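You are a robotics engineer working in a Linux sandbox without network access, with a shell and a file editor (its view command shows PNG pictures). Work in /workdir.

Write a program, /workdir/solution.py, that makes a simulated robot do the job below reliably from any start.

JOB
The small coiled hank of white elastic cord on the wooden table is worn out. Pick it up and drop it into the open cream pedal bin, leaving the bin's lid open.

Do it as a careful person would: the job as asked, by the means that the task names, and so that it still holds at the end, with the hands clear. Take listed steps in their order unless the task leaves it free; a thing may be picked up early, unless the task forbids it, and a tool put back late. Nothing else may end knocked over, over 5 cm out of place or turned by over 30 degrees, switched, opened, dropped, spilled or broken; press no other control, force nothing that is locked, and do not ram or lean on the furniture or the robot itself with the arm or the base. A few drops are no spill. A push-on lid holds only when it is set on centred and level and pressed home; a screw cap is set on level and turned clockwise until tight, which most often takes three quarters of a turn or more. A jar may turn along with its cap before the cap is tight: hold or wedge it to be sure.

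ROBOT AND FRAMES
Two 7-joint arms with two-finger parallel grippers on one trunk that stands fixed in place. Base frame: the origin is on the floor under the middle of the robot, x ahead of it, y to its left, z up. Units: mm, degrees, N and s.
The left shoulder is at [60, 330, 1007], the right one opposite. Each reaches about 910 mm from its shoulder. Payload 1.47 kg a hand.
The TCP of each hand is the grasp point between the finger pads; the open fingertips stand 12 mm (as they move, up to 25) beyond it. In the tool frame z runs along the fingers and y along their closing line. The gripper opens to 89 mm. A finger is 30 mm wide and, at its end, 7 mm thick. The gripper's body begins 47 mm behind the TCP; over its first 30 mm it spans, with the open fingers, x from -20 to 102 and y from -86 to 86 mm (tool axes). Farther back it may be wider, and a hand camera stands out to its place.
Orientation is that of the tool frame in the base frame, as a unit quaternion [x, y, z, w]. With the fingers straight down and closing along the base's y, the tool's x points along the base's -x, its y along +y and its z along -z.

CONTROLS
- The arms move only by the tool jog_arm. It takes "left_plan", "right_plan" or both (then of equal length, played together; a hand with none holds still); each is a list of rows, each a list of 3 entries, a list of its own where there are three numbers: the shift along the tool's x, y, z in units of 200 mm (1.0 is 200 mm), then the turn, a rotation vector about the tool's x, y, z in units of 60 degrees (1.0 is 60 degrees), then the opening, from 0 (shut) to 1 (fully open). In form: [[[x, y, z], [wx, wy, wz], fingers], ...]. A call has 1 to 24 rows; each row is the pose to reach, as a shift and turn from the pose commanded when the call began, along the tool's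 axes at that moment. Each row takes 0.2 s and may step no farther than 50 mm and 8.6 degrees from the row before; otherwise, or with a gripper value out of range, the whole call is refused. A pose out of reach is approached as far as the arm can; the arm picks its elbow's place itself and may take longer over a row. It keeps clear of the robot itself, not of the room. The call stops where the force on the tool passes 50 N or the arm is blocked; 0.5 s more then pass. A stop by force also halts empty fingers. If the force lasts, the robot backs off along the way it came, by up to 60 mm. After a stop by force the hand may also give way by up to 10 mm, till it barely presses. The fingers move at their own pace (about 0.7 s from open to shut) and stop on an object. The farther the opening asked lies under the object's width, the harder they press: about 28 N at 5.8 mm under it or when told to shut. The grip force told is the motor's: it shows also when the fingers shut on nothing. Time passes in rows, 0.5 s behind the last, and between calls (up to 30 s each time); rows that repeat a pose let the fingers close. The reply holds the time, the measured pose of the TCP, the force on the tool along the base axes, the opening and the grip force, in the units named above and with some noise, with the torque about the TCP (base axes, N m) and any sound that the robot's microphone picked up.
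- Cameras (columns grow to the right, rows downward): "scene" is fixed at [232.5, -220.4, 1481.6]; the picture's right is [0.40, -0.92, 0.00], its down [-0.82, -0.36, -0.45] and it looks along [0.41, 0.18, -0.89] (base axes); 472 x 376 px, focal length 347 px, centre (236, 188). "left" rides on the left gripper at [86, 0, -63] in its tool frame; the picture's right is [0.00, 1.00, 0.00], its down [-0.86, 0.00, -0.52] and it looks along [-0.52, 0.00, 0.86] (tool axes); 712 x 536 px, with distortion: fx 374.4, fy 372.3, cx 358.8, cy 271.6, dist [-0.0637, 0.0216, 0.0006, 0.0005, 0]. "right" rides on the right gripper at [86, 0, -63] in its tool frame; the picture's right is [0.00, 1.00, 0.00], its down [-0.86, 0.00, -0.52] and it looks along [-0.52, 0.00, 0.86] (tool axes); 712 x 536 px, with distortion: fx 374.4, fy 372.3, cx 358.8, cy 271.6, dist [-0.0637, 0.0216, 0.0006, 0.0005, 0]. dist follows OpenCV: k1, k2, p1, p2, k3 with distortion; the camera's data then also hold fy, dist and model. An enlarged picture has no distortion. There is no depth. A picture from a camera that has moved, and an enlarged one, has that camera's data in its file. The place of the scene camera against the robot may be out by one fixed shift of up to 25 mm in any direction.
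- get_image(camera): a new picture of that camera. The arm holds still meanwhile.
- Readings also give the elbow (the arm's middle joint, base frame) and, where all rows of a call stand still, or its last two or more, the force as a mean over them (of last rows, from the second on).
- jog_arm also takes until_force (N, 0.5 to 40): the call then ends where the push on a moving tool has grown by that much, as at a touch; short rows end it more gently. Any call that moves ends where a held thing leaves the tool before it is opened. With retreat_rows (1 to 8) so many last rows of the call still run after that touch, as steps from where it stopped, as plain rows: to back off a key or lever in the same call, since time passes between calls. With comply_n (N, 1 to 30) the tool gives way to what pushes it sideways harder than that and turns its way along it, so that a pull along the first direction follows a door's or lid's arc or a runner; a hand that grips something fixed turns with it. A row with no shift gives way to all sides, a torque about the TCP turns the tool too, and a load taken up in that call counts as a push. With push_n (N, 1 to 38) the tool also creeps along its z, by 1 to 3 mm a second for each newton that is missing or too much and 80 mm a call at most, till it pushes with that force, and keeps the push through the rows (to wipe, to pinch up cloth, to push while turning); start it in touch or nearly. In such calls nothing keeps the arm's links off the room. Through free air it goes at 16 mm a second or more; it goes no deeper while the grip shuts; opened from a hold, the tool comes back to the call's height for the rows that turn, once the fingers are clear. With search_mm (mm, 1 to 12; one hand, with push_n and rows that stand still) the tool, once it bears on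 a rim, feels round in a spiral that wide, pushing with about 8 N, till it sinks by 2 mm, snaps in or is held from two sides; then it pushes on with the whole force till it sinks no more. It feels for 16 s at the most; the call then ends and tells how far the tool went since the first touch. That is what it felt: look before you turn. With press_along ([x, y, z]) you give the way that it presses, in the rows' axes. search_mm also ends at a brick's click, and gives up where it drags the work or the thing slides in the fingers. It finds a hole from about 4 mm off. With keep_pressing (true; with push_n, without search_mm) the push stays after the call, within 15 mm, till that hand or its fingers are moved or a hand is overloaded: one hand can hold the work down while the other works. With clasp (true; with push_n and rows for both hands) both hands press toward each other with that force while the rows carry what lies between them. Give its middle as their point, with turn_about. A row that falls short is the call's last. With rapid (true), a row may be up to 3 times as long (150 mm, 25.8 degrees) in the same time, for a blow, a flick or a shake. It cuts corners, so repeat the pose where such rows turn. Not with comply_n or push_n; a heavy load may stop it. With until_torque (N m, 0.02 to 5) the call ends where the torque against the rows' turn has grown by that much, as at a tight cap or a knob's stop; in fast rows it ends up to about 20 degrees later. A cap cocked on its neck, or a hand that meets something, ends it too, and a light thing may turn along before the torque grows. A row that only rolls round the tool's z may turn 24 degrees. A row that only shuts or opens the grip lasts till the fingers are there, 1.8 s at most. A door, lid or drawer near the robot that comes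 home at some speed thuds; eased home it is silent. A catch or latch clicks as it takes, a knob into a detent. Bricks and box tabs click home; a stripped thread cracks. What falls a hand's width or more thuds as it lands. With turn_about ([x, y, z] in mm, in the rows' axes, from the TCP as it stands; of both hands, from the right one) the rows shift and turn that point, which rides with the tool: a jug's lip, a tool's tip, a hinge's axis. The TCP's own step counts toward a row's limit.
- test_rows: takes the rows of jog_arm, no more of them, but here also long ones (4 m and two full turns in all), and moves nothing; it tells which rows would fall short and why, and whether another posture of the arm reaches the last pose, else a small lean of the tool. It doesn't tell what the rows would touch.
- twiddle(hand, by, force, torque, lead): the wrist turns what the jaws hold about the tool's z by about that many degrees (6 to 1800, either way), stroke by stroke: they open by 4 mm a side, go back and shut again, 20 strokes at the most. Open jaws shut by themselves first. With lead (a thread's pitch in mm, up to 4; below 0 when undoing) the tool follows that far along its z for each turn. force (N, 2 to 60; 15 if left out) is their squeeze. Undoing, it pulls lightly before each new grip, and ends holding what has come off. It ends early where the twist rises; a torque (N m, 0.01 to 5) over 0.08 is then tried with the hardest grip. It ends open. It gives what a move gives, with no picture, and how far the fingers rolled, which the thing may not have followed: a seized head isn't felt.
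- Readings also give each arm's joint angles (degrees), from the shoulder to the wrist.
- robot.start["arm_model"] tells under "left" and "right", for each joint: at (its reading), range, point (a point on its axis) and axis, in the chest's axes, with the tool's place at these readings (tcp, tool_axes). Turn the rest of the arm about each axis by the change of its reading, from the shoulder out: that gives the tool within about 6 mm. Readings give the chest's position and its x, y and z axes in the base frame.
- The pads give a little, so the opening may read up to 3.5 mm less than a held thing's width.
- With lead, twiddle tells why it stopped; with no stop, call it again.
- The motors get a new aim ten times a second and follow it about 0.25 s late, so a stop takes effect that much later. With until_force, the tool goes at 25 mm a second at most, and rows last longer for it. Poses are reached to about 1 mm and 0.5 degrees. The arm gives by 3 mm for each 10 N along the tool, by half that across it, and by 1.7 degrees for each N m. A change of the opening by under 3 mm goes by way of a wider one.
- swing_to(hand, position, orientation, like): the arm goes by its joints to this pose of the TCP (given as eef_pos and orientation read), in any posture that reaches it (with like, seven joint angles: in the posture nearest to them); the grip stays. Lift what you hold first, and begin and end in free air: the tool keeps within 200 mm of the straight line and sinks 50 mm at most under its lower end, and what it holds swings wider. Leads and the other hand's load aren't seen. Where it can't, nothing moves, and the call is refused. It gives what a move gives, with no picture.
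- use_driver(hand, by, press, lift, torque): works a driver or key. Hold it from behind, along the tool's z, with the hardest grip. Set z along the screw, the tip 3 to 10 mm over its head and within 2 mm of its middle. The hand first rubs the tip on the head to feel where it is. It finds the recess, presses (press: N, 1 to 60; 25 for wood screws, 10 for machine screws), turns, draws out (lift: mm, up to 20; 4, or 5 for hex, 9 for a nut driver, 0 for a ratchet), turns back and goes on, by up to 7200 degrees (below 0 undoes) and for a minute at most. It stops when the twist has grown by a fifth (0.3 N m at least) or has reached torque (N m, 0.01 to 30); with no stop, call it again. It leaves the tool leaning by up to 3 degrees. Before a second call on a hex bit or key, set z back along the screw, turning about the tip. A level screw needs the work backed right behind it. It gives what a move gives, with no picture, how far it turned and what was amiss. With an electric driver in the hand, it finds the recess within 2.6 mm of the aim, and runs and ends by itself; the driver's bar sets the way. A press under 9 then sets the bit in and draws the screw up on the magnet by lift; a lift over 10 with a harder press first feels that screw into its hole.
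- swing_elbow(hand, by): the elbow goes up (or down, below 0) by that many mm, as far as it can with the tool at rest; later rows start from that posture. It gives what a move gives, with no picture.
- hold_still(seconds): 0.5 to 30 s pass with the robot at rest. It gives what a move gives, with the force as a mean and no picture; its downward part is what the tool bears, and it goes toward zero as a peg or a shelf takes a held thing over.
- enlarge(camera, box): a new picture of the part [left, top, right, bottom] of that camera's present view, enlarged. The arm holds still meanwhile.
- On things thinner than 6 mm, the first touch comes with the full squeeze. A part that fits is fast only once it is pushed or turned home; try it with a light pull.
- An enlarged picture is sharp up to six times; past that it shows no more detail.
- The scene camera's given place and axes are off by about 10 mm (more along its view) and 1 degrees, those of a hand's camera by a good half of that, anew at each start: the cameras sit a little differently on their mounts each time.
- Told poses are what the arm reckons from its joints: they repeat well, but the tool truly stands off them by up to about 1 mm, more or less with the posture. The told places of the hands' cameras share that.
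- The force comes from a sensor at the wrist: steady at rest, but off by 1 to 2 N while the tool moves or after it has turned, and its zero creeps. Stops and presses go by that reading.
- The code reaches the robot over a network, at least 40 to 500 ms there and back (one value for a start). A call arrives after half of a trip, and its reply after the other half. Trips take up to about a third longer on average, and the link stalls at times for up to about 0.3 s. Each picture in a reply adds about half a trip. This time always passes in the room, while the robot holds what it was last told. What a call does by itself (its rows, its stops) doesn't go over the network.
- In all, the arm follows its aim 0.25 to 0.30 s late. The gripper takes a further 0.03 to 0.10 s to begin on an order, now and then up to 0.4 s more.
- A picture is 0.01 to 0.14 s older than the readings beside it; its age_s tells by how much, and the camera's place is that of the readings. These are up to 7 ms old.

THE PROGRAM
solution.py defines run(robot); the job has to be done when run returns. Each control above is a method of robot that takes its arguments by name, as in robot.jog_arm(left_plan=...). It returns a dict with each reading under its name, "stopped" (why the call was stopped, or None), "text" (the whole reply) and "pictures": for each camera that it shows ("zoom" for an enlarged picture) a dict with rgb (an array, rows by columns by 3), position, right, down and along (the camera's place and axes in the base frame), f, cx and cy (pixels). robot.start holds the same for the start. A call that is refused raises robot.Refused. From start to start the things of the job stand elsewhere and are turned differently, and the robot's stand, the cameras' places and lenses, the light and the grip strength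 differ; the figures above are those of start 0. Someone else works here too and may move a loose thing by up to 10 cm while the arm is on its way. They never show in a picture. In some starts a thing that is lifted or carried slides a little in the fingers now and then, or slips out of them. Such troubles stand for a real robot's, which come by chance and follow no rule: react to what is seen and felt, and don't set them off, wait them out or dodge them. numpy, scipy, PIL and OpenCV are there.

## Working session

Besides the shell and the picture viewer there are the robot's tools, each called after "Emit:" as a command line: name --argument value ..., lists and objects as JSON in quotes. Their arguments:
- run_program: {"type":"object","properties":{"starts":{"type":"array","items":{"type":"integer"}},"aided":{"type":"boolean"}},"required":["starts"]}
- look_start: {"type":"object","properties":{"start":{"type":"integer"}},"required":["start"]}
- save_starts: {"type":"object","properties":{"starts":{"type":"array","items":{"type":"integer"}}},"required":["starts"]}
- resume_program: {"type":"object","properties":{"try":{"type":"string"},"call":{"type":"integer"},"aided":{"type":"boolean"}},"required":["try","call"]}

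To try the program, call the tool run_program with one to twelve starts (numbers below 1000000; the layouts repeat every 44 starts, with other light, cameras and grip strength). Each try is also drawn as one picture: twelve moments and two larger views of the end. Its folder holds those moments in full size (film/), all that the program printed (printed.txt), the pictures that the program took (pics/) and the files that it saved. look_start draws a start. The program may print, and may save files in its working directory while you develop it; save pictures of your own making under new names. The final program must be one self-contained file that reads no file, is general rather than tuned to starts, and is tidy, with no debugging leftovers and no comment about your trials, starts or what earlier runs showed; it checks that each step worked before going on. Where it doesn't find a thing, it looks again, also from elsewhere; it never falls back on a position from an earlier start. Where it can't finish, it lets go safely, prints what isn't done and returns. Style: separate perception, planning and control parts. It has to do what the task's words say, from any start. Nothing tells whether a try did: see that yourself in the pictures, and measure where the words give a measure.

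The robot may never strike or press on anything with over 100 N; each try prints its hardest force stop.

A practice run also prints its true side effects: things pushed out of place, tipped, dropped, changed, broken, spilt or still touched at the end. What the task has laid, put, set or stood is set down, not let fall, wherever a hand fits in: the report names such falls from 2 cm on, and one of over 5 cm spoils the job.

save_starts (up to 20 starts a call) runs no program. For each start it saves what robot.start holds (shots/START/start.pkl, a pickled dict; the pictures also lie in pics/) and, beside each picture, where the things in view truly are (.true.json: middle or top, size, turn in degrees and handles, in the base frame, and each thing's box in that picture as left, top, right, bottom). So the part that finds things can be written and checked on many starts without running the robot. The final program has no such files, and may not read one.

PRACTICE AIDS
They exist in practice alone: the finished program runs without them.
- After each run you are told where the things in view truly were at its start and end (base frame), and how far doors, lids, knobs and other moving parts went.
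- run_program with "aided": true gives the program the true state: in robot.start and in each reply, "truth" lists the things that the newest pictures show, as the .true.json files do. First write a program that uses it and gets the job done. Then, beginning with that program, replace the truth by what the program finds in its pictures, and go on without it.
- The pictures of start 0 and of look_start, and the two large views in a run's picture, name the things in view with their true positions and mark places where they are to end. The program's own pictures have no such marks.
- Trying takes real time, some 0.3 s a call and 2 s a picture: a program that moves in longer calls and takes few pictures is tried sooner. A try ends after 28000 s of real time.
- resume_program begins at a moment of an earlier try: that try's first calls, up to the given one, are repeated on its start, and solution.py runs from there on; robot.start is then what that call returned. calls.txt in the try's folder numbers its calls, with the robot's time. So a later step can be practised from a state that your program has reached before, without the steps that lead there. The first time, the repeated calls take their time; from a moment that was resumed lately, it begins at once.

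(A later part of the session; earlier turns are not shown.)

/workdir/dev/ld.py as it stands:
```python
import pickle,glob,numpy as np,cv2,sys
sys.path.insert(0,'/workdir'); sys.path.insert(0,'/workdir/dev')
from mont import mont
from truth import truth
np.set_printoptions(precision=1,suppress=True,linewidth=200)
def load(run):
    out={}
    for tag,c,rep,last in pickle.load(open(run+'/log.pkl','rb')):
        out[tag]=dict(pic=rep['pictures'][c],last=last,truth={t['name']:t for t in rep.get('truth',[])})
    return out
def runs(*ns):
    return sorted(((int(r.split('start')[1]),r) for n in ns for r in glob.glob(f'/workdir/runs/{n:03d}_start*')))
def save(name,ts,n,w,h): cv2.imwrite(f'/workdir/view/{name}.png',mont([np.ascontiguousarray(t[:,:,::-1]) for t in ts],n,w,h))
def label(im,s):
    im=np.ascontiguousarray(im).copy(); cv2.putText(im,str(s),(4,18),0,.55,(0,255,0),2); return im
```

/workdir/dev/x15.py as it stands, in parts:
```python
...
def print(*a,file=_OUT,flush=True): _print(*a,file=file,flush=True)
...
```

```bash
cd /workdir; for s in 220 221 222 225 226 229 230 231 232 237 238 240; do echo "== $s: plans $(grep -c '^plan_job' runs/075_start$s/trace.txt) failedpick $(grep -c '^pick_up -> False' runs/075_start$s/trace.txt) lost $(grep -c 'left the tool' runs/075_start$s/trace.txt) hoFalse $(grep -c '^hand_over -> False' runs/075_start$s/trace.txt) delFalse $(grep -c '^deliver -> False' runs/075_start$s/trace.txt) refused $(grep -c REFUSED runs/075_start$s/trace.txt) relay $(grep -c '^relay(' runs/075_start$s/trace.txt)"; grep -E "stopped" runs/075_start$s/trace.txt | grep -vE "left the tool|push" | cut -c1-260 | head -5; done
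```

```text
== 220: plans 2 failedpick 0 lost 1 hoFalse 1 delFalse 0 refused 0 relay 0
      #45 t86.7 jog_arm left n24 [695.0, 71.7, 772.2] ask 55.0 gap 54.8 gf 0.2 F [0.1, -0.1, 0.8] el [ 318.  237. 1123.] q [ 19  57   6  63  -6  60 109] stopped in row 19 (left hand): the force on the tool changed by as muc 
      #93 t173.9 jog_arm left n24 [716.5, 65.2, 771.9] ask 55.0 gap 55.1 gf 0.0 F [0.1, 0.0, 1.0] el [ 325.  220. 1086.] q [23 64 -2 49  2 66 81] stopped in row 19 (left hand): the force on the tool changed by as muc 
== 221: plans 3 failedpick 1 lost 1 hoFalse 1 delFalse 0 refused 0 relay 0
      #62 t92.9 jog_arm left n24 [672.0, 307.6, 777.2] ask 55.0 gap 54.9 gf 0.0 F [-0.3, 0.1, 0.5] el [ 251.  221. 1207.] q [ 38  39 -35 121  -9  -3  47] stopped in row 17 (left hand): the force on the tool changed by as muc 
      #84 t140.4 jog_arm left n24 [639.6, 383.9, 772.7] ask 55.0 gap 54.9 gf 0.1 F [0.0, 0.0, 1.0] el [ 274.  341. 1213.] q [ -2  36  -3 100   2  44  29] stopped in row 17 (left hand): the force on the tool changed by as muc 
      #134 t219.0 jog_arm left n24 [632.4, 339.3, 772.4] ask 55.0 gap 55.6 gf 0.0 F [0.2, 0.4, 0.4] el [ 268.  340. 1219.] q [ -3  34   3 103  -2  43  30] stopped in row 20 (left hand): the force on the tool changed by as muc 
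== 222: plans 1 failedpick 0 lost 0 hoFalse 0 delFalse 0 refused 0 relay 0
      #52 t97.0 jog_arm left n24 [627.6, -38.8, 772.5] ask 55.0 gap 54.9 gf 0.0 F [-0.5, 0.1, 0.5] el [ 290.  191. 1135.] q [30 54  4 68 -4 58 36] stopped in row 19 (left hand): the force on the tool changed by as muc 
== 225: plans 1 failedpick 0 lost 0 hoFalse 0 delFalse 0 refused 0 relay 0
      #45 t76.5 jog_arm left n24 [825.8, 251.1, 775.6] ask 55.0 gap 54.7 gf 0.0 F [-0.4, -0.2, 0.7] el [ 351.  304. 1063.] q [  6  69  -2  45   9  53 -24] stopped in row 18 (left hand): the force on the tool changed by as muc 
== 226: plans 2 failedpick 1 lost 0 hoFalse 0 delFalse 0 refused 0 relay 0
      #45 t82.5 jog_arm left n24 [716.9, 153.0, 771.9] ask 55.0 gap 54.9 gf 0.4 F [0.1, -0.1, 0.9] el [ 324.  266. 1129.] q [ 13  56   4  65  -4  59 107] stopped in row 20 (left hand): the force on the tool changed by as muc 
      #67 t134.8 jog_arm left n24 [729.9, 79.4, 772.0] ask 55.0 gap 54.9 gf 0.1 F [-0.2, 0.0, 0.6] el [ 332.  224. 1067.] q [22 68 -4 42  4 70 85] stopped in row 20 (left hand): the force on the tool changed by as muc 
== 229: plans 2 failedpick 1 lost 0 hoFalse 0 delFalse 0 refused 0 relay 0
      #45 t85.8 jog_arm left n24 [747.1, 155.9, 772.2] ask 55.0 gap 54.8 gf 0.5 F [-0.3, -0.2, 0.8] el [ 338.  255. 1081.] q [ 16  65  -3  48   3  67 -28] stopped in row 18 (left hand): the force on the tool changed by as muc 
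      #67 t134.6 jog_arm left n24 [741.5, 67.1, 773.2] ask 55.0 gap 54.8 gf 0.0 F [-0.1, 0.3, 1.1] el [ 334.  238. 1077.] q [ 17  66   8  47  -6  62 -20] stopped in row 18 (left hand): the force on the tool changed by as muc 
== 230: plans 3 failedpick 0 lost 2 hoFalse 2 delFalse 0 refused 0 relay 0
      #45 t97.7 jog_arm left n24 [742.7, 77.0, 774.7] ask 55.0 gap 54.7 gf 0.1 F [-0.3, 0.4, 0.6] el [ 333.  215. 1041.] q [ 22  73   4  33 -14  73  87] stopped in row 17 (left hand): the force on the tool changed by as muc 
      #101 t215.4 jog_arm right n24 [740.7, 7.2, 775.5] ask 55.0 gap 55.1 gf 0.2 F [-0.2, -0.3, 0.8] el [ 309. -179. 1067.] q [33 68 -9 46 -2 55 43] stopped in row 20 (right hand): the force on the tool changed by as mu 
      #152 t319.6 jog_arm right n24 [684.3, -8.5, 772.3] ask 55.0 gap 54.7 gf 0.3 F [0.0, -0.3, 0.4] el [ 304. -183. 1094.] q [ 33  63 -13  53  12  65 106] stopped in row 18 (right hand): the force on the tool changed by as mu 
== 231: plans 2 failedpick 0 lost 0 hoFalse 0 delFalse 0 refused 0 relay 0
      #55 t97.2 jog_arm left n24 [614.7, 227.1, 772.1] ask 55.0 gap 54.8 gf 0.0 F [-0.1, 0.4, 0.4] el [ 262.  307. 1224.] q [  5  33   6 106  -5  41   2] stopped in row 19 (left hand): the force on the tool changed by as muc 
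== 232: plans 2 failedpick 0 lost 0 hoFalse 0 delFalse 0 refused 0 relay 0
      #60 t108.1 jog_arm left n24 [769.0, 208.7, 773.3] ask 55.0 gap 54.8 gf 0.2 F [-0.3, -0.2, -0.4] el [ 342.  300. 1096.] q [  4  62   9  54  -6  59 -31] stopped in row 17 (left hand): the force on the tool changed by as muc 
== 237: plans 2 failedpick 0 lost 1 hoFalse 1 delFalse 0 refused 0 relay 0
      #45 t72.6 jog_arm left n24 [902.0, 290.7, 776.5] ask 55.0 gap 54.9 gf 0.0 F [-0.2, 0.4, 0.6] el [ 357.  337. 1028.] q [ -3  76  11  45   8  22 -29] stopped in row 18 (left hand): the force on the tool changed by as muc 
      #94 t148.2 jog_arm left n24 [891.2, 288.4, 776.4] ask 55.0 gap 55.2 gf 0.2 F [-0.2, 0.0, 0.5] el [ 354.  289. 1028.] q [ 10  76 -13  42  -6  31  33] stopped in row 20 (left hand): the force on the tool changed by as muc 
== 238: plans 2 failedpick 1 lost 0 hoFalse 0 delFalse 0 refused 0 relay 0
      #45 t81.8 jog_arm left n24 [790.7, 226.2, 775.2] ask 55.0 gap 54.8 gf 0.1 F [-0.6, 0.1, 1.1] el [ 354.  316. 1050.] q [  2  72   6  38  10  67 -78] stopped in row 20 (left hand): the force on the tool changed by as muc 
      #67 t126.9 jog_arm left n24 [745.8, 178.3, 772.0] ask 55.0 gap 54.8 gf 0.0 F [-0.8, 0.1, 0.7] el [ 335.  256. 1095.] q [16 63 -8 53  8 65 94] stopped in row 18 (left hand): the force on the tool changed by as muc 
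== 240: plans 1 failedpick 0 lost 0 hoFalse 0 delFalse 0 refused 0 relay 0
      #45 t73.8 jog_arm left n24 [742.1, 220.3, 774.0] ask 55.0 gap 54.9 gf 0.0 F [-0.6, 0.3, 0.8] el [ 321.  274. 1139.] q [13 54 -6 70  4 51 14] stopped in row 19 (left hand): the force on the tool changed by as muc 
```

```bash
cd /workdir && grep -oE "T\[ped [^]]*\] [-0-9.]*\]" runs/075_start237/trace.txt | uniq -c; awk '/^deliver\(/{on=1} on{print substr($0,1,230)} /^deliver ->/{on=0}' runs/075_start237/trace.txt | grep -E "jog_arm|swing|hold" | head -20; grep -E "^plan_job" runs/075_start237/trace.txt | cut -c1-420
```

```text
    #127 t198.2 jog_arm right n16 [523.8, -216.1, 865.6] ask 3.5 gap 5.6 gf 6.4 F [-3.6, -2.0, 1.5] el [ 246. -362. 1237.] q [ -7  29 -11 133  96  93 -71]  
    #128 t203.7 jog_arm right n24 [452.4, -316.7, 490.9] ask 3.5 gap 5.6 gf 6.7 F [-3.1, -2.3, 1.4] el [ 308. -460.  906.] q [-26 100 -10  81  90  99 -91]  
    holds(right) -> True
      #129 t206.5 jog_arm right n11 [452.3, -316.8, 491.1] ask 3.5 gap 5.6 gf 7.6 F [-4.7, -0.9, -0.3] el [ 308. -460.  906.] q [-26 100 -10  80  90 100 -10]  
    #130 t208.1 jog_arm right n3 [452.2, -316.6, 491.0] ask 55.0 gap 55.2 gf 0.0 F [-4.3, -0.8, -0.3] el [ 308. -460.  906.] q [-26 100 -10  80  90 100 -10]  ['heard: thud']
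    #131 t209.2 jog_arm right n2 [452.2, -316.6, 491.0] ask 55.0 gap 55.2 gf 0.1 F [-4.9, -1.0, -0.1] el [ 308. -460.  906.] q [-26 100 -10  80  90 100 -10]  
  holds(right) -> False
    #132 t211.8 jog_arm right n10 [452.0, -316.4, 491.2] ask 55.0 gap 55.2 gf 0.0 F [-3.4, -2.0, 0.5] el [ 308. -459.  906.] q [-26 100 -10  81  90 100 -84]  
    #133 t217.2 jog_arm right n24 [731.2, 115.6, 865.0] ask 55.0 gap 55.2 gf 0.2 F [-3.2, -2.4, 1.5] el [ 334. -232. 1072.] q [ 19  67   3  62 110  63 -44]  
      #134 t218.3 jog_arm right n2 [730.9, 115.6, 864.7] ask 55.0 gap 55.2 gf 0.1 F [-3.9, -2.1, 1.2] el [ 333. -232. 1072.] q [ 19  67   4  62 110  63 -44]  
    holds(right) -> False
        #135 t219.3 jog_arm right n2 [730.9, 115.6, 864.7] ask 55.0 gap 55.2 gf 0.0 F [-3.5, -2.0, 1.1] el [ 333. -232. 1072.] q [ 19  67   4  62 110  63 -44]  
      holds(right) -> False
      #136 t220.6 jog_arm right n3 [730.9, 115.6, 864.7] ask 55.0 gap 55.2 gf 0.1 F [-3.6, -2.4, 1.0] el [ 333. -232. 1072.] q [ 19  67   4  62 110  63 -44]  
      #137 t221.4 jog_arm right n1 [730.9, 115.6, 864.7] ask 55.0 gap 55.2 gf 0.1 F [-3.4, -2.5, 0.8] el [ 333. -232. 1072.] q [ 19  67   4  62 110  63 -44]  
        #138 t223.2 jog_arm right n5 [731.0, 116.5, 1074.6] ask 55.0 gap 55.2 gf 0.1 F [-3.5, -2.3, 1.6] el [ 292. -240. 1170.] q [ 21  47   1  66 104  58 -27]  
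        #139 t226.1 swing_to right n0 [396.6, -268.3, 1096.9] ask 0.0 gap 55.2 gf 0.1 F [0.2, 0.4, 1.0] el [-133. -366. 1231.] q [ 11 -51   1 147  -3  54   7]  
      swing(right, Pose([ 409.4 -266.8 1075. ] 5 30)) -> True
      #140 t228.1 hold_still right n0 [396.6, -268.1, 1096.9] ask 0.0 gap 55.2 gf 0.0 F [0.4, 0.7, 1.1] el [-132. -366. 1231.] q [ 11 -51   1 147  -3  54   7]  
        #142 t229.6 jog_arm right n2 [401.9, -328.2, 1096.8] ask 55.0 gap 55.2 gf 0.1 F [0.5, 0.9, 0.9] el [-134. -367. 1230.] q [  9 -52  -8 147  -5  55  -1]  
plan_job(Hank([904.9 292.7 749.5] yaw 0 side 1 sc 0.79), left, [], [], 0) -> Plan(left>right cost 2.45 n 21 Pose([904.9 292.7 776. ] -18 40)..Pose([742.1 141.5 821.5] 78 -30)) STANDBY Pose([682.8  22.1 861.1] 76 90 r90) TRAY Pose([746.5 160.4 861.1] 78 90 r90) END Pose([ 462.  -292.   486.1] 66 90 r90)
plan_job(Hank([891.3 292.3 754.3] yaw 0 side -1 sc 0.81), left, [], [], 0) -> Plan(left>right cost 2.14 n 17 Pose([891.3 292.3 780.8] 18 35)..Pose([732.8 121.3 825.6] 78 -30)) STANDBY Pose([698.3  38.9 864.8] 77 90 r90) TRAY Pose([736.5 140.4 864.8] 78 90 r90) END Pose([ 462.  -292.   489.8] 66 90 r90)
```

```bash
cd /workdir && python - <<'E'
import glob,re,numpy as np
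for f in sorted(glob.glob('runs/07[45]_*/trace.txt')):
    m=(0,'');heard=[]
    for l in open(f):
        for g in re.findall(r'F \[([^\]]*)\]',l):
            v=np.linalg.norm([float(x) for x in g.split(',')])
            if v>m[0]: m=(v,l.strip()[:110])
        if 'heard' in l: heard.append(re.search(r"#(\d+).*heard: ([^']*)",l).groups())
    print(f[5:17],round(m[0],1),m[1][:60],heard)
E
```

```text
074_start156 5.0 #109 t183.2 swing_to left n0 [643.4, 133.4, 1074.6] ask 0.0  [('214', 'thud')]
074_start160 5.6 #71 t115.3 jog_arm right n5 [715.9, 68.1, 858.3] ask 88.9 ga [('81', 'thud')]
074_start179 3.1 #62 t95.7 jog_arm left n3 [461.6, 635.7, 777.4] ask 23.7 gap [('84', 'thud')]
074_start180 2.7 #105 t212.5 jog_arm left n3 [741.9, 83.2, 777.4] ask 37.1 ga [('126', 'thud')]
074_start183 3.4 #27 t36.8 hold_still left n0 [758.6, 172.7, 1097.3] ask 0.0  [('81', 'thud')]
074_start184 7.0 #38 t61.7 jog_arm left n11 [737.6, 210.0, 820.3] ask 55.0 ga [('118', 'thud')]
074_start189 7.7 #46 t107.7 hold_still left n0 [687.1, 56.6, 1097.2] ask 0.0  [('89', 'thud')]
074_start190 4.1 #67 t108.9 jog_arm left n24 [736.3, 120.3, 844.5] ask 21.9 g [('206', 'thud')]
074_start191 3.2 #17 t25.3 jog_arm right n2 [462.7, -428.0, 1096.4] ask 55.0  [('83', 'thud')]
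074_start192 2.4 #143 t262.7 jog_arm right n11 [585.3, -283.5, 486.2] ask 3.5 [('144', 'thud')]
074_start195 4.4 #144 t239.3 jog_arm right n5 [552.2, -153.8, 539.9] ask 55.0 [('142', 'thud')]
074_start201 3.9 #143 t250.8 swing_to right n0 [329.6, -599.9, 1101.5] ask 0. [('201', 'thud')]
075_start220 2.7 #110 t196.4 jog_arm left n3 [717.6, 65.2, 775.0] ask 23.8 ga [('130', 'thud')]
075_start221 2.5 #100 t160.2 jog_arm left n3 [645.6, 387.5, 775.5] ask 24.3 g [('173', 'thud')]
075_start222 2.6 #104 t193.4 swing_to right n0 [330.1, -600.3, 1100.5] ask 0. [('84', 'thud')]
075_start225 3.4 #27 t40.1 hold_still left n0 [742.1, 298.2, 1097.1] ask 0.0  [('83', 'thud')]
075_start226 3.7 #42 t74.3 swing_to right n0 [701.0, -14.3, 1074.9] ask 0.0 g [('101', 'thud')]
075_start229 4.1 #65 t129.1 jog_arm right n8 [659.1, -64.5, 859.8] ask 88.9 g [('100', 'thud')]
075_start230 3.6 #33 t51.0 hold_still left n0 [497.4, 155.4, 1097.3] ask 0.0  [('186', 'thud')]
075_start231 6.1 #30 t40.4 hold_still left n0 [529.2, 283.5, 1096.9] ask 0.0  [('96', 'thud')]
075_start232 2.3 #17 t29.8 jog_arm right n2 [372.4, -228.3, 1096.8] ask 55.0  [('97', 'thud')]
075_start237 5.0 #131 t209.2 jog_arm right n2 [452.2, -316.6, 491.0] ask 55.0 [('130', 'thud')]
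075_start238 1.3 #103 t185.7 jog_arm right n7 [389.0, 66.7, 486.6] ask 55.0 g [('101', 'thud')]
075_start240 2.9 #39 t60.5 hold_still left n0 [743.9, 222.6, 822.8] ask 0.0 g [('75', 'thud')]
```

Emit:
run_program --starts '[241,242,243,246,247,249,264,268,271,277,278,289]'

```text
start 241: the program ran to its end; ended at 164 s after 98 calls; force stops 0; side effects: none; picture: runs/076_start241/film.png
truly, at the start (base frame, mm): elastic cord hank middle [737.0, 348.0, 753.0], turned -48.0 degrees; pedal bin middle [433.0, -171.0, 172.0], turned -109.0 degrees
truly, at the end (base frame, mm): elastic cord hank middle [411.0, -272.0, 35.0], turned 101.0 degrees; pedal bin middle [433.0, -171.0, 172.0], turned -109.0 degrees
truly, parts that move: pedal bin lid turns from 0 (shut) to 94 (open) degrees: 94 at the start, 94 to 94 on the way, 94 at the end
Done: the hank lies in the bin.

start 242: the program ran to its end; ended at 221 s after 112 calls; force stops 0; side effects: none; picture: runs/076_start242/film.png
truly, at the start (base frame, mm): elastic cord hank middle [832.0, 256.0, 753.0], turned -76.0 degrees; pedal bin middle [518.0, -262.0, 172.0], turned 105.0 degrees
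truly, at the end (base frame, mm): elastic cord hank middle [452.0, -306.0, 26.0], turned 91.0 degrees; pedal bin middle [518.0, -262.0, 172.0], turned 105.0 degrees
truly, parts that move: pedal bin lid turns from 0 (shut) to 94 (open) degrees: 94 at the start, 94 to 94 on the way, 94 at the end; left craft cupboard door turns from 0 (shut) to 108 (open) degrees: 0 at the start, 0 to 0 on the way, 0 at the end
Done: the hank lies in the bin.

start 243: the program ran to its end; ended at 182 s after 99 calls; force stops 0; side effects: none; picture: runs/076_start243/film.png
truly, at the start (base frame, mm): elastic cord hank middle [536.0, 265.0, 753.0], turned -23.0 degrees; pedal bin middle [630.0, -326.0, 172.0], turned -176.0 degrees; die press lever middle [806.0, 280.0, 881.0], turned to -0.0 degrees (shut 0.0, open 36.0); stiff felt square middle [765.0, 175.0, 751.0], turned -96.0 degrees; tailor's chalk middle [661.0, 482.0, 753.0], turned -70.0 degrees; cotton square middle [725.0, -16.0, 763.0], its own corners [[621.0, 85.0, 764.0], [619.0, -108.0, 763.0], [816.0, -111.0, 763.0], [818.0, 83.0, 763.0]], 100% lying open; wool pressing mat middle [730.0, -12.0, 756.0], turned -90.0 degrees; stiff felt square middle [833.0, 175.0, 751.0], turned -87.0 degrees; sponge middle [958.0, -370.0, 816.0]
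truly, at the end (base frame, mm): elastic cord hank middle [695.0, -320.0, 26.0], turned -155.0 degrees; pedal bin middle [630.0, -326.0, 172.0], turned -176.0 degrees
truly, parts that move: die press lever turns from 0 (shut) to 36 (open) degrees: -0 at the start, -0 to -0 on the way, -0 at the end; pedal bin lid turns from 0 (shut) to 94 (open) degrees: 94 at the start, 94 to 94 on the way, 94 at the end; left craft cupboard door turns from 0 (shut) to 108 (open) degrees: 0 at the start, 0 to 0 on the way, 0 at the end
Done: the hank lies in the bin.

start 246: the program ran to its end; ended at 173 s after 99 calls; force stops 0; side effects: none; picture: runs/076_start246/film.png
truly, at the start (base frame, mm): elastic cord hank middle [597.0, 297.0, 753.0], turned -68.0 degrees; pedal bin middle [562.0, -303.0, 172.0], turned -84.0 degrees; cotton square middle [775.0, 134.0, 763.0], its own corners [[671.0, 235.0, 764.0], [669.0, 42.0, 763.0], [867.0, 39.0, 763.0], [868.0, 232.0, 763.0]], 100% lying open; wool pressing mat middle [780.0, 138.0, 756.0], turned -90.0 degrees; stiff felt square middle [815.0, 325.0, 751.0], turned -96.0 degrees
truly, at the end (base frame, mm): elastic cord hank middle [536.0, -402.0, 34.0], turned 42.0 degrees; pedal bin middle [562.0, -303.0, 172.0], turned -84.0 degrees
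truly, parts that move: die press lever turns from 0 (shut) to 36 (open) degrees: -0 at the start, -0 to -0 on the way, -0 at the end; pedal bin lid turns from 0 (shut) to 94 (open) degrees: 94 at the start, 94 to 94 on the way, 94 at the end; left craft cupboard door turns from 0 (shut) to 108 (open) degrees: 0 at the start, 0 to 0 on the way, 0 at the end
Done: the hank lies in the bin.

start 247: the program ran to its end; ended at 168 s after 103 calls; force stops 0; side effects: none; picture: runs/076_start247/film.png
truly, at the start (base frame, mm): elastic cord hank middle [764.0, 58.0, 753.0], turned -168.0 degrees; pedal bin middle [552.0, -112.0, 172.0], turned 20.0 degrees; sponge middle [805.0, -479.0, 816.0]
truly, at the end (base frame, mm): elastic cord hank middle [526.0, -113.0, 26.0], turned -145.0 degrees; pedal bin middle [552.0, -112.0, 172.0], turned 20.0 degrees
truly, parts that move: pedal bin lid turns from 0 (shut) to 94 (open) degrees: 94 at the start, 94 to 94 on the way, 94 at the end; left craft cupboard door turns from 0 (shut) to 108 (open) degrees: 0 at the start, 0 to 0 on the way, 0 at the end
Done: the hank lies in the bin.

start 249: the program ran to its end; ended at 323 s after 178 calls; force stops 0; side effects: none; picture: runs/076_start249/film.png
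truly, at the start (base frame, mm): elastic cord hank middle [747.0, 6.0, 753.0], turned -54.0 degrees; pedal bin middle [414.0, -225.0, 172.0], turned -3.0 degrees
truly, at the end (base frame, mm): elastic cord hank middle [376.0, -259.0, 27.0], turned -33.0 degrees; pedal bin middle [414.0, -225.0, 172.0], turned -3.0 degrees
truly, parts that move: pedal bin lid turns from 0 (shut) to 94 (open) degrees: 94 at the start, 94 to 94 on the way, 94 at the end; left craft cupboard door turns from 0 (shut) to 108 (open) degrees: 0 at the start, 0 to 0 on the way, 0 at the end
Done: the hank lies in the bin.

start 264: the program ran to its end; ended at 264 s after 133 calls; force stops 0; side effects: none; picture: runs/076_start264/film.png
truly, at the start (base frame, mm): elastic cord hank middle [692.0, 70.0, 753.0], turned -63.0 degrees; pedal bin middle [522.0, -218.0, 172.0], turned -109.0 degrees
truly, at the end (base frame, mm): elastic cord hank middle [441.0, -278.0, 27.0], turned -34.0 degrees; pedal bin middle [522.0, -218.0, 172.0], turned -109.0 degrees
truly, parts that move: pedal bin lid turns from 0 (shut) to 94 (open) degrees: 94 at the start, 94 to 94 on the way, 94 at the end; left craft cupboard door turns from 0 (shut) to 108 (open) degrees: 0 at the start, 0 to 0 on the way, 0 at the end
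Done: the hank lies in the bin.

start 268: the program ran to its end; ended at 159 s after 88 calls; force stops 0; side effects: elastic hank on the floor; picture: runs/076_start268/film.png
truly, at the start (base frame, mm): elastic cord hank middle [760.0, 83.0, 753.0], turned -160.0 degrees; pedal bin middle [508.0, -185.0, 172.0], turned -131.0 degrees
truly, at the end (base frame, mm): elastic cord hank middle [323.0, 716.0, 2.0], turned 136.0 degrees; pedal bin middle [508.0, -185.0, 172.0], turned -131.0 degrees; cotton square middle [996.0, -100.0, 763.0], its own corners [[994.0, 46.0, 764.0], [857.0, -90.0, 763.0], [994.0, -231.0, 763.0], [1132.0, -96.0, 763.0]], 100% lying open; wool pressing mat middle [1003.0, -100.0, 756.0], turned -135.0 degrees
truly, parts that move: pedal bin lid turns from 0 (shut) to 94 (open) degrees: 94 at the start, 94 to 94 on the way, 94 at the end
Not done: putting the hank into the bin, because the left hand can't get clear.
Not done: parking the hands, because the left hand can't get clear.

start 271: the program ran to its end; ended at 338 s after 191 calls; force stops 0; side effects: elastic hank on the floor; picture: runs/076_start271/film.png
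truly, at the start (base frame, mm): elastic cord hank middle [790.0, 117.0, 753.0], turned 177.0 degrees; pedal bin middle [438.0, -137.0, 172.0], turned -73.0 degrees
truly, at the end (base frame, mm): elastic cord hank middle [-98.0, -249.0, 3.0], turned -15.0 degrees; pedal bin middle [438.0, -137.0, 172.0], turned -73.0 degrees
truly, parts that move: pedal bin lid turns from 0 (shut) to 94 (open) degrees: 94 at the start, 94 to 94 on the way, 94 at the end
Not done: putting the hank into the bin, because the hank was found neither on the table nor in the bin.

start 277: the program ran to its end; ended at 314 s after 163 calls; force stops 0; side effects: elastic hank on the floor; picture: runs/076_start277/film.png
truly, at the start (base frame, mm): elastic cord hank middle [759.0, 61.0, 753.0], turned 98.0 degrees; pedal bin middle [729.0, -303.0, 172.0], turned 151.0 degrees; sponge middle [840.0, -585.0, 816.0]
truly, at the end (base frame, mm): elastic cord hank middle [55.0, -1045.0, 3.0], turned 66.0 degrees; pedal bin middle [729.0, -303.0, 172.0], turned 151.0 degrees
truly, parts that move: die press lever turns from 0 (shut) to 36 (open) degrees: -0 at the start, -0 to -0 on the way, -0 at the end
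Not done: putting the hank into the bin, because the hank was found neither on the table nor in the bin.

start 278: the program ran to its end; ended at 343 s after 201 calls; force stops 0; side effects: none; picture: runs/076_start278/film.png
truly, at the start (base frame, mm): elastic cord hank middle [728.0, 27.0, 753.0], turned 136.0 degrees; pedal bin middle [581.0, -199.0, 172.0], turned -85.0 degrees
truly, at the end (base frame, mm): elastic cord hank middle [536.0, -228.0, 27.0], turned -7.0 degrees; pedal bin middle [581.0, -199.0, 172.0], turned -85.0 degrees
truly, parts that move: pedal bin lid turns from 0 (shut) to 94 (open) degrees: 94 at the start, 94 to 94 on the way, 94 at the end; left craft cupboard door turns from 0 (shut) to 108 (open) degrees: 0 at the start, 0 to 0 on the way, 0 at the end
Done: the hank lies in the bin.

start 289: the program ran to its end; ended at 184 s after 103 calls; force stops 0; side effects: none; picture: runs/076_start289/film.png
truly, at the start (base frame, mm): elastic cord hank middle [825.0, 91.0, 753.0], turned -92.0 degrees; pedal bin middle [445.0, 97.0, 172.0], turned 38.0 degrees
truly, at the end (base frame, mm): elastic cord hank middle [473.0, 32.0, 26.0], turned 32.0 degrees; pedal bin middle [445.0, 97.0, 172.0], turned 38.0 degrees
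truly, parts that move: pedal bin lid turns from 0 (shut) to 94 (open) degrees: 94 at the start, 94 to 94 on the way, 94 at the end
Done: the hank lies in the bin.
```

```bash
cd /workdir; s=268; grep -nE "^plan_job" runs/076_start$s/trace.txt | cut -c1-420; awk '/^reach_for\(/{on=1} on{print substr($0,1,300)}' runs/076_start$s/trace.txt | grep -vE "^\s+#[0-9]+ t[0-9.]+ jog_arm \w+ n3 " | tail -60
```

```text
70:plan_job(Hank([759.8  81.6 748.3] yaw -162 side 1 sc 0.80), left, [], [], 0) -> Plan(left>right cost 1.59 n 18 Pose([759.8  81.6 774.8] -12 10)..Pose([713.2  78.3 823.2] 72 -30)) STANDBY Pose([644.3 -29.  859.8] 72 90 r-90) TRAY Pose([719.6  99.6 859.8] 72 90 r-90) END Pose([ 510.  -184.   484.8] 72 90 r-90)
96:plan_job(Hank([755.2   7.6 748.3] yaw -148 side 1 sc 0.80), left, [], [], 0) -> Plan(left>right cost 1.62 n 17 Pose([755.2   7.6 774.8] 6 20)..Pose([722.8  79.3 823.1] 78 -30)) STANDBY Pose([596.5 -91.4 859.8] 75 90 r-90) TRAY Pose([726.5 100.4 859.8] 78 90 r-90) END Pose([ 510.  -184.   484.8] 72 90 r-90)
look_for_hank -> Hank([755.2   7.6 748.3] yaw -148 side 1 sc 0.80)
plan_job(Hank([755.2   7.6 748.3] yaw -148 side 1 sc 0.80), left, [], [], 0) -> Plan(left>right cost 1.62 n 17 Pose([755.2   7.6 774.8] 6 20)..Pose([722.8  79.3 823.1] 78 -30)) STANDBY Pose([596.5 -91.4 859.8] 75 90 r-90) TRAY Pose([726.5 100.4 859.8] 78 90 r-90) END Pose([ 510.  -184.   484.8] 72 9
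reach_for(left, Hank([755.2   7.6 748.3] yaw -148 side 1 sc 0.80), Pose([755.2   7.6 774.8] 6 20)) ...
  plan_travel(left, Pose([ 702.1   69.9 1074.7] -20 30), Pose([766.6   8.  796.4] 6 20)) -> [8: ..Pose([766.6   8.  796.4] 6 20)]
    #48 t92.4 jog_arm left n8 [760.7, 5.7, 823.4] ask 55.0 gap 54.9 gf 0.1 F [0.3, 0.9, 1.3] el [ 306.  193. 1104.] q [30 61 -6 54 -8 48 39]  
  follow(left, [8: ..Pose([766.6   8.  796.4] 6 20)]) -> True
  #49 t94.2 hold_still left n0 [759.1, 6.6, 820.9] ask 0.0 gap 54.9 gf 0.1 F [-0.3, 0.6, -0.2] el [ 306.  193. 1104.] q [30 61 -6 54 -8 48 39]  
  #50 get_image {'camera': 'left'} 
  find_hank([755.2   7.6 748.3], 40) -> Hank([751.5   8.8 748.3] yaw -148 side 1 sc 0.83)
reach_for -> Hank([751.5   8.8 748.3] yaw -148 side 1 sc 0.83)
stand_by(right, Handover(entry=Pose(tip=array([ 596.5,  -91.4, 1075. ]), heading=np.float64(74.57142857142857), tilt=np.float64(90.0), roll=np.float64(-90.0)), approach=[Pose(tip=array([596.5, -91.4, 859.8]), heading=np.float64(74.57142857142857), tilt=np.float64(90.0), roll=np.float64(-90.0)), Pose
    #52 t100.5 swing_to right n0 [589.9, -116.6, 1074.6] ask 0.0 gap 88.9 gf 0.1 F [1.3, 1.4, 6.1] el [ 159. -316. 1288.] q [ 19  10 -22 121 101  82 139]  
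  swing(right, Pose([ 596.5  -91.4 1075. ] 75 90 r-90)) -> True
    #53 t102.7 jog_arm right n8 [589.6, -116.0, 859.6] ask 88.9 gap 88.9 gf 0.0 F [1.3, 1.6, 6.2] el [ 281. -285. 1201.] q [ 16  40 -20 118 110  95 117]  
  follow(right, [Pose([596.5 -91.4 859.8] 75 90 r-90)]) -> True
stand_by -> True
pick_up(left, Hank([751.5   8.8 748.3] yaw -148 side 1 sc 0.83), Pose([755.2   7.6 774.8] 6 20), 30.0) ...
    #54 t103.6 jog_arm left n1 [754.7, 8.2, 819.4] ask 55.0 gap 54.9 gf 0.0 F [-0.5, 0.5, -0.8] el [ 304.  193. 1108.] q [30 60 -6 56 -8 48 39]  
  follow(left, [Pose([762.9   9.2 796.4] 6 20)]) -> True
      #55 t107.7 jog_arm left n24 [754.2, 8.2, 776.1] ask 55.0 gap 54.9 gf 0.0 F [-0.1, -0.1, 0.4] el [ 309.  190. 1089.] q [30 64 -6 56 -8 44 40] stopped in row 17 (left hand): the force on the tool changed by as muc 
    follow(left, [Pose([762.9   9.2 727.4] 6 20)]) -> False
  touch_down(left) -> 750.0
  #56 t109.4 hold_still left n0 [754.3, 8.1, 776.2] ask 0.0 gap 54.9 gf 0.0 F [-0.2, -0.1, 0.3] el [ 309.  190. 1089.] q [30 64 -6 56 -8 44 40]  
  #57 get_image {'camera': 'left'} 
  find_hank([751.5   8.8 753.5], 40) -> Hank([754.4   9.  753.5] yaw -150 side 1 sc 0.86)
      #58 t110.7 jog_arm left n1 [756.7, 8.9, 780.1] ask 55.0 gap 54.9 gf 0.0 F [0.5, 0.3, 0.3] el [ 310.  190. 1088.] q [30 64 -6 55 -8 45 40]  
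    follow(left, [Pose([764.9   9.4 756.7] 6 20)]) -> True
    #59 t112.5 hold_still left n0 [756.5, 8.5, 780.5] ask 0.0 gap 54.9 gf 0.1 F [-0.2, 0.1, 0.0] el [ 309.  190. 1089.] q [30 64 -6 55 -8 45 40]  
      #60 t114.2 jog_arm left n1 [757.0, 9.6, 780.0] ask 55.0 gap 54.9 gf 0.1 F [-0.2, -0.2, 0.0] el [ 310.  191. 1089.] q [30 64 -6 55 -8 45 39]  
    follow(left, [Pose([764.9   9.4 756.7] 6 20)]) -> True
  pinch(left, Pose([764.9   9.4 756.7] 6 20), 25.2) -> True
    #75 t132.7 jog_arm left n1 [756.9, 9.8, 810.0] ask 22.9 gap 25.2 gf 8.3 F [-0.3, 0.4, 0.5] el [ 306.  193. 1103.] q [30 61 -6 55 -8 47 39]  
  follow(left, [Pose([764.9   9.4 786.7] 6 20)]) -> True
  holds(left) -> True
pick_up -> True
hand_over(left, right, Plan(left>right cost 1.62 n 17 Pose([755.2   7.6 774.8] 6 20)..Pose([722.8  79.3 823.1] 78 -30)) STANDBY Pose([596.5 -91.4 859.8] 75 90 r-90) TRAY Pose([726.5 100.4 859.8] 78 90 r-90) END Pose([ 510.  -184.   484.8] 72 90 r-90)) ...
  #76 t136.7 jog_arm left n16 [725.8, 93.0, 844.1] ask 22.9 gap 25.2 gf 8.0 F [-0.3, -0.1, -0.4] el [ 336.  285. 1109.] q [ 8 60  4 50 28 73 79]   || right [720.8, 75.3, 859.8] F [1.3, 1.5, 6.0] q [ 24  63 -11  72 119  74 135]
  holds(left) -> True
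    #78 t139.0 jog_arm left n1 [728.9, 102.6, 862.2] ask 35.2 gap 35.7 gf 0.1 F [-0.2, -0.1, 0.4] el [ 335.  289. 1114.] q [ 8 59  4 49 28 75 80]  
  follow(left, [Pose([724.9  89.1 840.5] 78 -30)]) -> True
    #79 t140.6 jog_arm right n5 [706.3, 6.8, 859.8] ask 88.9 gap 88.9 gf 0.1 F [1.2, 1.7, 6.4] el [ 321. -246. 1122.] q [ 20  57 -14  83 116  82 132]  
  follow(right, [Pose([711.9  32.  859.8] 78 90 r-90)]) -> True
  follow(left, [Pose([724.9  89.1 950.5] 78 -30)]) -> True
  plan_travel(left, Pose([724.9  89.1 950.5] 78 -30), Pose([ 677.8  106.1 1075. ] -20 30)) -> None
    #83 t146.9 jog_arm left n6 [703.3, 112.9, 987.9] ask 55.0 gap 54.2 gf 0.0 F [-0.1, -0.3, 0.1] el [ 347.  254. 1034.] q [ 10  76  31  -4   0 107  95]  ['left hand out of reach, approached as far as the arm can: row 1 (row 1: joint 4 at its end (1 is at the shoulder); short by 12.0 mm and 0.0 degr
  follow(left, [Pose([ 511.3  166.5 1075. ] 78 -30)]) -> False
  #84 t147.9 jog_arm left n2 [703.2, 112.4, 988.0] ask 55.0 gap 54.2 gf 0.0 F [-0.2, -0.1, 0.0] el [ 347.  255. 1035.] q [ 10  76  31  -4   0 107  95]  
holds(left) -> False
holds(right) -> True
  holds(right) -> True
    holds(right) -> True
      #85 t150.7 jog_arm right n11 [706.6, 6.8, 859.6] ask 3.5 gap 6.3 gf 26.6 F [1.5, -0.5, 3.3] el [ 317. -225. 1115.] q [ 26  59 -23  83 122  87  54]  
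    follow(right, [Pose([711.9  32.  859.8] 78 90 r-170)]) -> True
  let_go(right) -> None
    #87 t155.5 jog_arm right n11 [706.5, 6.4, 860.0] ask 55.0 gap 55.3 gf 0.0 F [1.3, 1.4, 6.0] el [ 321. -246. 1122.] q [ 20  57 -14  83 116  82 132]  ['heard: thud']
  follow(right, [Pose([711.9  32.  859.8] 78 90 r-90)]) -> True
set_down(right) -> None
plan_travel(left, Pose([700.6 100.5 965.9] 78 -30), Pose([ 653.5  117.3 1075. ] -20 30)) -> [20: ..Pose([ 653.5  117.3 1075. ] -20 30)]
  #88 t159.4 jog_arm left n21 [684.9, 104.6, 1028.3] ask 55.0 gap 54.2 gf 0.1 F [-0.5, 0.6, 0.1] el [ 322.  202. 1067.] q [ 22  69  22  -3 -25 111  32]  ['left hand out of reach, approached as far as the arm can: row 16 (row 16: joint 4 at its end (1 is at the shoulder); short by 4.0 mm and 9.0 degr
follow(left, [20: ..Pose([ 653.5  117.3 1075. ] -20 30)]) -> False
```

```bash
cd /workdir && for s in 271 277; do echo "=== $s"; grep -nE "^plan_job" runs/076_start$s/trace.txt | cut -c1-420; awk '/^hand_over\(/{on=1} on{print substr($0,1,300)} /^hand_over ->/{on=0}' runs/076_start$s/trace.txt | grep -E "jog_arm|hand_over ->" | sed -E 's/el \[[^]]*\]//' | head -24; done
```

```text
=== 271
70:plan_job(Hank([787.7 111.7 751. ] yaw 178 side 1 sc 0.83), left, [], [], 0) -> Plan(left>right cost 3.90 n 21 Pose([787.7 111.7 777.5] -30 15)..Pose([723.6 149.1 824.9] 72 -30)) STANDBY Pose([619.3  23.3 861.9] 72 90 r90) TRAY Pose([729.6 169.6 861.9] 72 90 r90) END Pose([ 442.  -136.   486.9] 72 90 r90)
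146:plan_job(Hank([804.5 122.7 753.3] yaw -172 side 1 sc 0.83), left, [], [], 0) -> Plan(left>right cost 3.92 n 22 Pose([804.5 122.7 779.8] -18 20)..Pose([742.8 139.3 827.6] 78 -30)) STANDBY Pose([667.5  41.3 864.3] 78 90 r90) TRAY Pose([746.5 160.4 864.3] 78 90 r90) END Pose([ 442.  -136.   489.3] 78 90 r90)
  #115 t210.9 jog_arm left n21 [742.3, 141.5, 807.9] ask 22.2 gap 21.9 gf 0.0 F [1.6, 2.3, -0.9]  q [12 69 -6 36 24 80 75] stopped in row 18 (left hand): the held thing left the tool; the comma ['heard: thud, thud'] || right [685.3, 37.1, 864.1] F [-2.0, 0.0, -2.4] q [ 13  54  
    #116 t213.0 jog_arm left n2 [742.7, 138.3, 813.5] ask 22.2 gap 21.9 gf 0.1 F [-0.3, 0.2, -0.5]  q [12 69 -6 36 24 80 74]  ['heard: thud']
    #117 t215.1 jog_arm right n2 [661.0, 14.0, 864.5] ask 88.9 gap 88.8 gf 0.1 F [-3.4, -1.0, -2.3]  q [ 11  49   2  94 109  75 -56]  
    #118 t220.2 jog_arm left n17 [796.1, 122.3, 809.0] ask 22.2 gap 21.9 gf 0.0 F [-0.3, 0.2, 0.2]  q [15 57  1 64  0 39 -3]  
    #119 t222.2 jog_arm left n2 [796.1, 122.3, 809.0] ask 22.2 gap 21.9 gf 0.1 F [-0.2, 0.3, 0.1]  q [15 57  1 64  0 39 -3]  
      #120 t223.5 jog_arm left n2 [796.1, 122.3, 809.0] ask 22.2 gap 21.9 gf 0.1 F [-0.2, 0.2, 0.0]  q [15 57  1 64  0 39 -3]  
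      #121 t225.4 jog_arm left n3 [796.1, 122.2, 810.0] ask 55.0 gap 54.9 gf 0.1 F [-0.3, 0.3, 0.0]  q [15 57  1 64  0 39 -3]  
      #122 t226.5 jog_arm left n1 [796.1, 122.3, 810.1] ask 55.0 gap 54.9 gf 0.0 F [-0.3, 0.2, 0.1]  q [15 57  1 64  0 39 -3]  
hand_over -> False
=== 277
72:plan_job(Hank([756.3  60.7 751.2] yaw 98 side 1 sc 0.83), left, [], [], 0) -> Plan(left>right cost 4.01 n 13 Pose([756.3  60.7 777.7] 42 15)..Pose([568.4   1.6 826.9] 12 -30)) STANDBY Pose([437.2 -26.1 862.7] 12 90 r90) TRAY Pose([590.4   6.5 862.7] 12 90 r90) END Pose([ 726.  -304.   512.7] -36 90 r90)
123:plan_job(Hank([813.7  70.2 750.2] yaw 102 side 1 sc 0.82), left, [], [], 0) -> Plan(left>right cost 4.97 n 16 Pose([813.7  70.2 776.7] -30 25)..Pose([568.4   2.9 827.7] 12 -30)) STANDBY Pose([479.6 -17.1 862.7] 12 90 r90) TRAY Pose([590.4   6.5 862.7] 12 90 r90) END Pose([ 726.  -304.   512.7] -36 90 r90)
  #89 t200.4 jog_arm left n16 [584.5, 5.3, 860.7] ask 15.7 gap 18.3 gf 8.6 F [0.4, -0.9, -0.2]  q [ 24  73   3  20  15 111  39]  ['left hand out of reach, approached as far as the arm can: row 13 (row 13: the arm is stretched; short by 7.0 mm and 2.0 degrees)'] || right [520.8,
    #90 t202.4 jog_arm right n3 [454.5, -22.5, 862.6] ask 88.9 gap 88.7 gf 0.1 F [-2.0, -1.9, -5.1]  q [  49   21    8  149 -135   85  -99]  
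    #91 t203.4 jog_arm left n13 [585.8, 7.4, 861.4] ask 15.7 gap 18.3 gf 8.6 F [0.6, -0.4, -0.3]  q [ 24  74   4  17  14 112  40]  ['left hand out of reach, approached as far as the arm can: row 1 (row 1: the arm is stretched; short by 5.0 mm and 1.0 degrees)']
        #92 t209.0 jog_arm left n24 [585.2, 7.7, 792.3] ask 15.7 gap 18.3 gf 8.1 F [0.0, 0.0, 0.0]  q [23 67  4 42 14 95 35]  
      #93 t210.5 jog_arm left n3 [585.2, 7.7, 792.2] ask 55.0 gap 54.8 gf 0.1 F [-0.1, -0.3, 0.3]  q [23 67  4 42 14 95 35]  ['heard: thud, thud']
      #94 t211.8 jog_arm left n2 [586.1, 7.9, 861.5] ask 55.0 gap 54.8 gf 0.2 F [0.2, 0.4, -0.1]  q [ 23  68   4  29  14 107  38]  ['heard: thud']
hand_over -> False
```

```bash
cd /workdir/dev && cat t80.py; cat lib.py; cat sub.py
```

```text
from t63 import *
from t68 import fix
def show(P,T):
    if not P: return 'NONE'
    s=f'{P.hand[0]}>{(P.next_hand or "-")[0]} c{P.cost:.2f} pick {P.poses[0].heading:.0f}/{P.poses[0].tilt:.0f} n{len(P.poses)}'
    if P.handover:
        H=P.handover; t=H.approach[-1]; e=H.carry[-1]; g=P.poses[-1]; z0=P.poses[0].tip[2]; h=T.cells[0,0,2]
        s+=f' z{z0-h:.0f} high{sum(q.tip[2]>h+55 for q in P.poses)} seat {g.tip[:2].round()} m{T.depth_in(T.table)[T.index(g.tip)]:.0f} b{t.heading:.0f} r{t.roll:.0f} standby {(H.approach[0].tip-t.tip).round()} n{len(H.approach)} end z{e.tip[2]:.0f} h{e.heading:.0f}'
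    else: s+=f' END {P.poses[-1].tip.round()}'
    return s
def one(a):
    st,p=a; T=fix(terr(p)); h=Hank(**p['hank']); t=time.time(); P=plan_job(h,T,p['args'][0],[],[],0)
    return f'{st%44:2d} {h.centre[:2].round()} {show(P,T)} {time.time()-t:.0f}s'
if __name__=='__main__':
    with Pool(2) as pool:
        for s in pool.imap(one,[l for l in layouts() if len(sys.argv)<2 or str(l[0]%44) in sys.argv[1:]]): print(s,flush=True)
from ld import *
import time
for f in sorted(glob.glob('/workdir/src/[0a-q]*.py')): exec(compile(open(f).read(),f,'exec'))
def Tool(last,h): return Frame(np.array(last[h+'_eef_pos']),Rotation.from_quat(last[h+'_orientation']).as_matrix())
def V(d,h=None,shift=(0,0,0)): return View(d['pic'],Tool(d['last'],h) if h else None,d['last'][h+'_finger_gap'] if h else 55,shift)
HK='elastic cord hank'
def draw(T,plan=None,hank=None,s=3):
    c=cv2.applyColorMap(np.interp(T.top,[0,700,740,770,1000],[0,70,100,180,255]).astype(np.uint8),cv2.COLORMAP_TURBO)[:,:,::-1].copy()
    c[T.table&~T.bare]=c[T.table&~T.bare]*.6
    c=cv2.resize(c,None,fx=s,fy=s,interpolation=cv2.INTER_NEAREST)
    px=lambda p:(int((p[1]-T.CORNER[1]+5)/10*s),int((p[0]-T.CORNER[0]+5)/10*s))
    if plan:
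        for p in plan.poses: cv2.line(c,px(p.tip),px(p.tip+level(p.heading)*(15+p.tilt*2)),(255,255,255),1); cv2.circle(c,px(p.tip),2,(255,0,0),-1)
    return np.ascontiguousarray(c[::-1,::-1][20*s:-10*s,15*s:-30*s])
def sub(f,a,b):
    f='/workdir/src/'+f; s=open(f).read(); assert s.count(a)==1,(f,s.count(a),a); open(f,'w').write(s.replace(a,b))
def between(f,a,b,new):
    f='/workdir/src/'+f; s=open(f).read(); i=s.index(a); j=s.index(b,i+1) if b else len(s); open(f,'w').write(s[:i]+new+s[j:])
```

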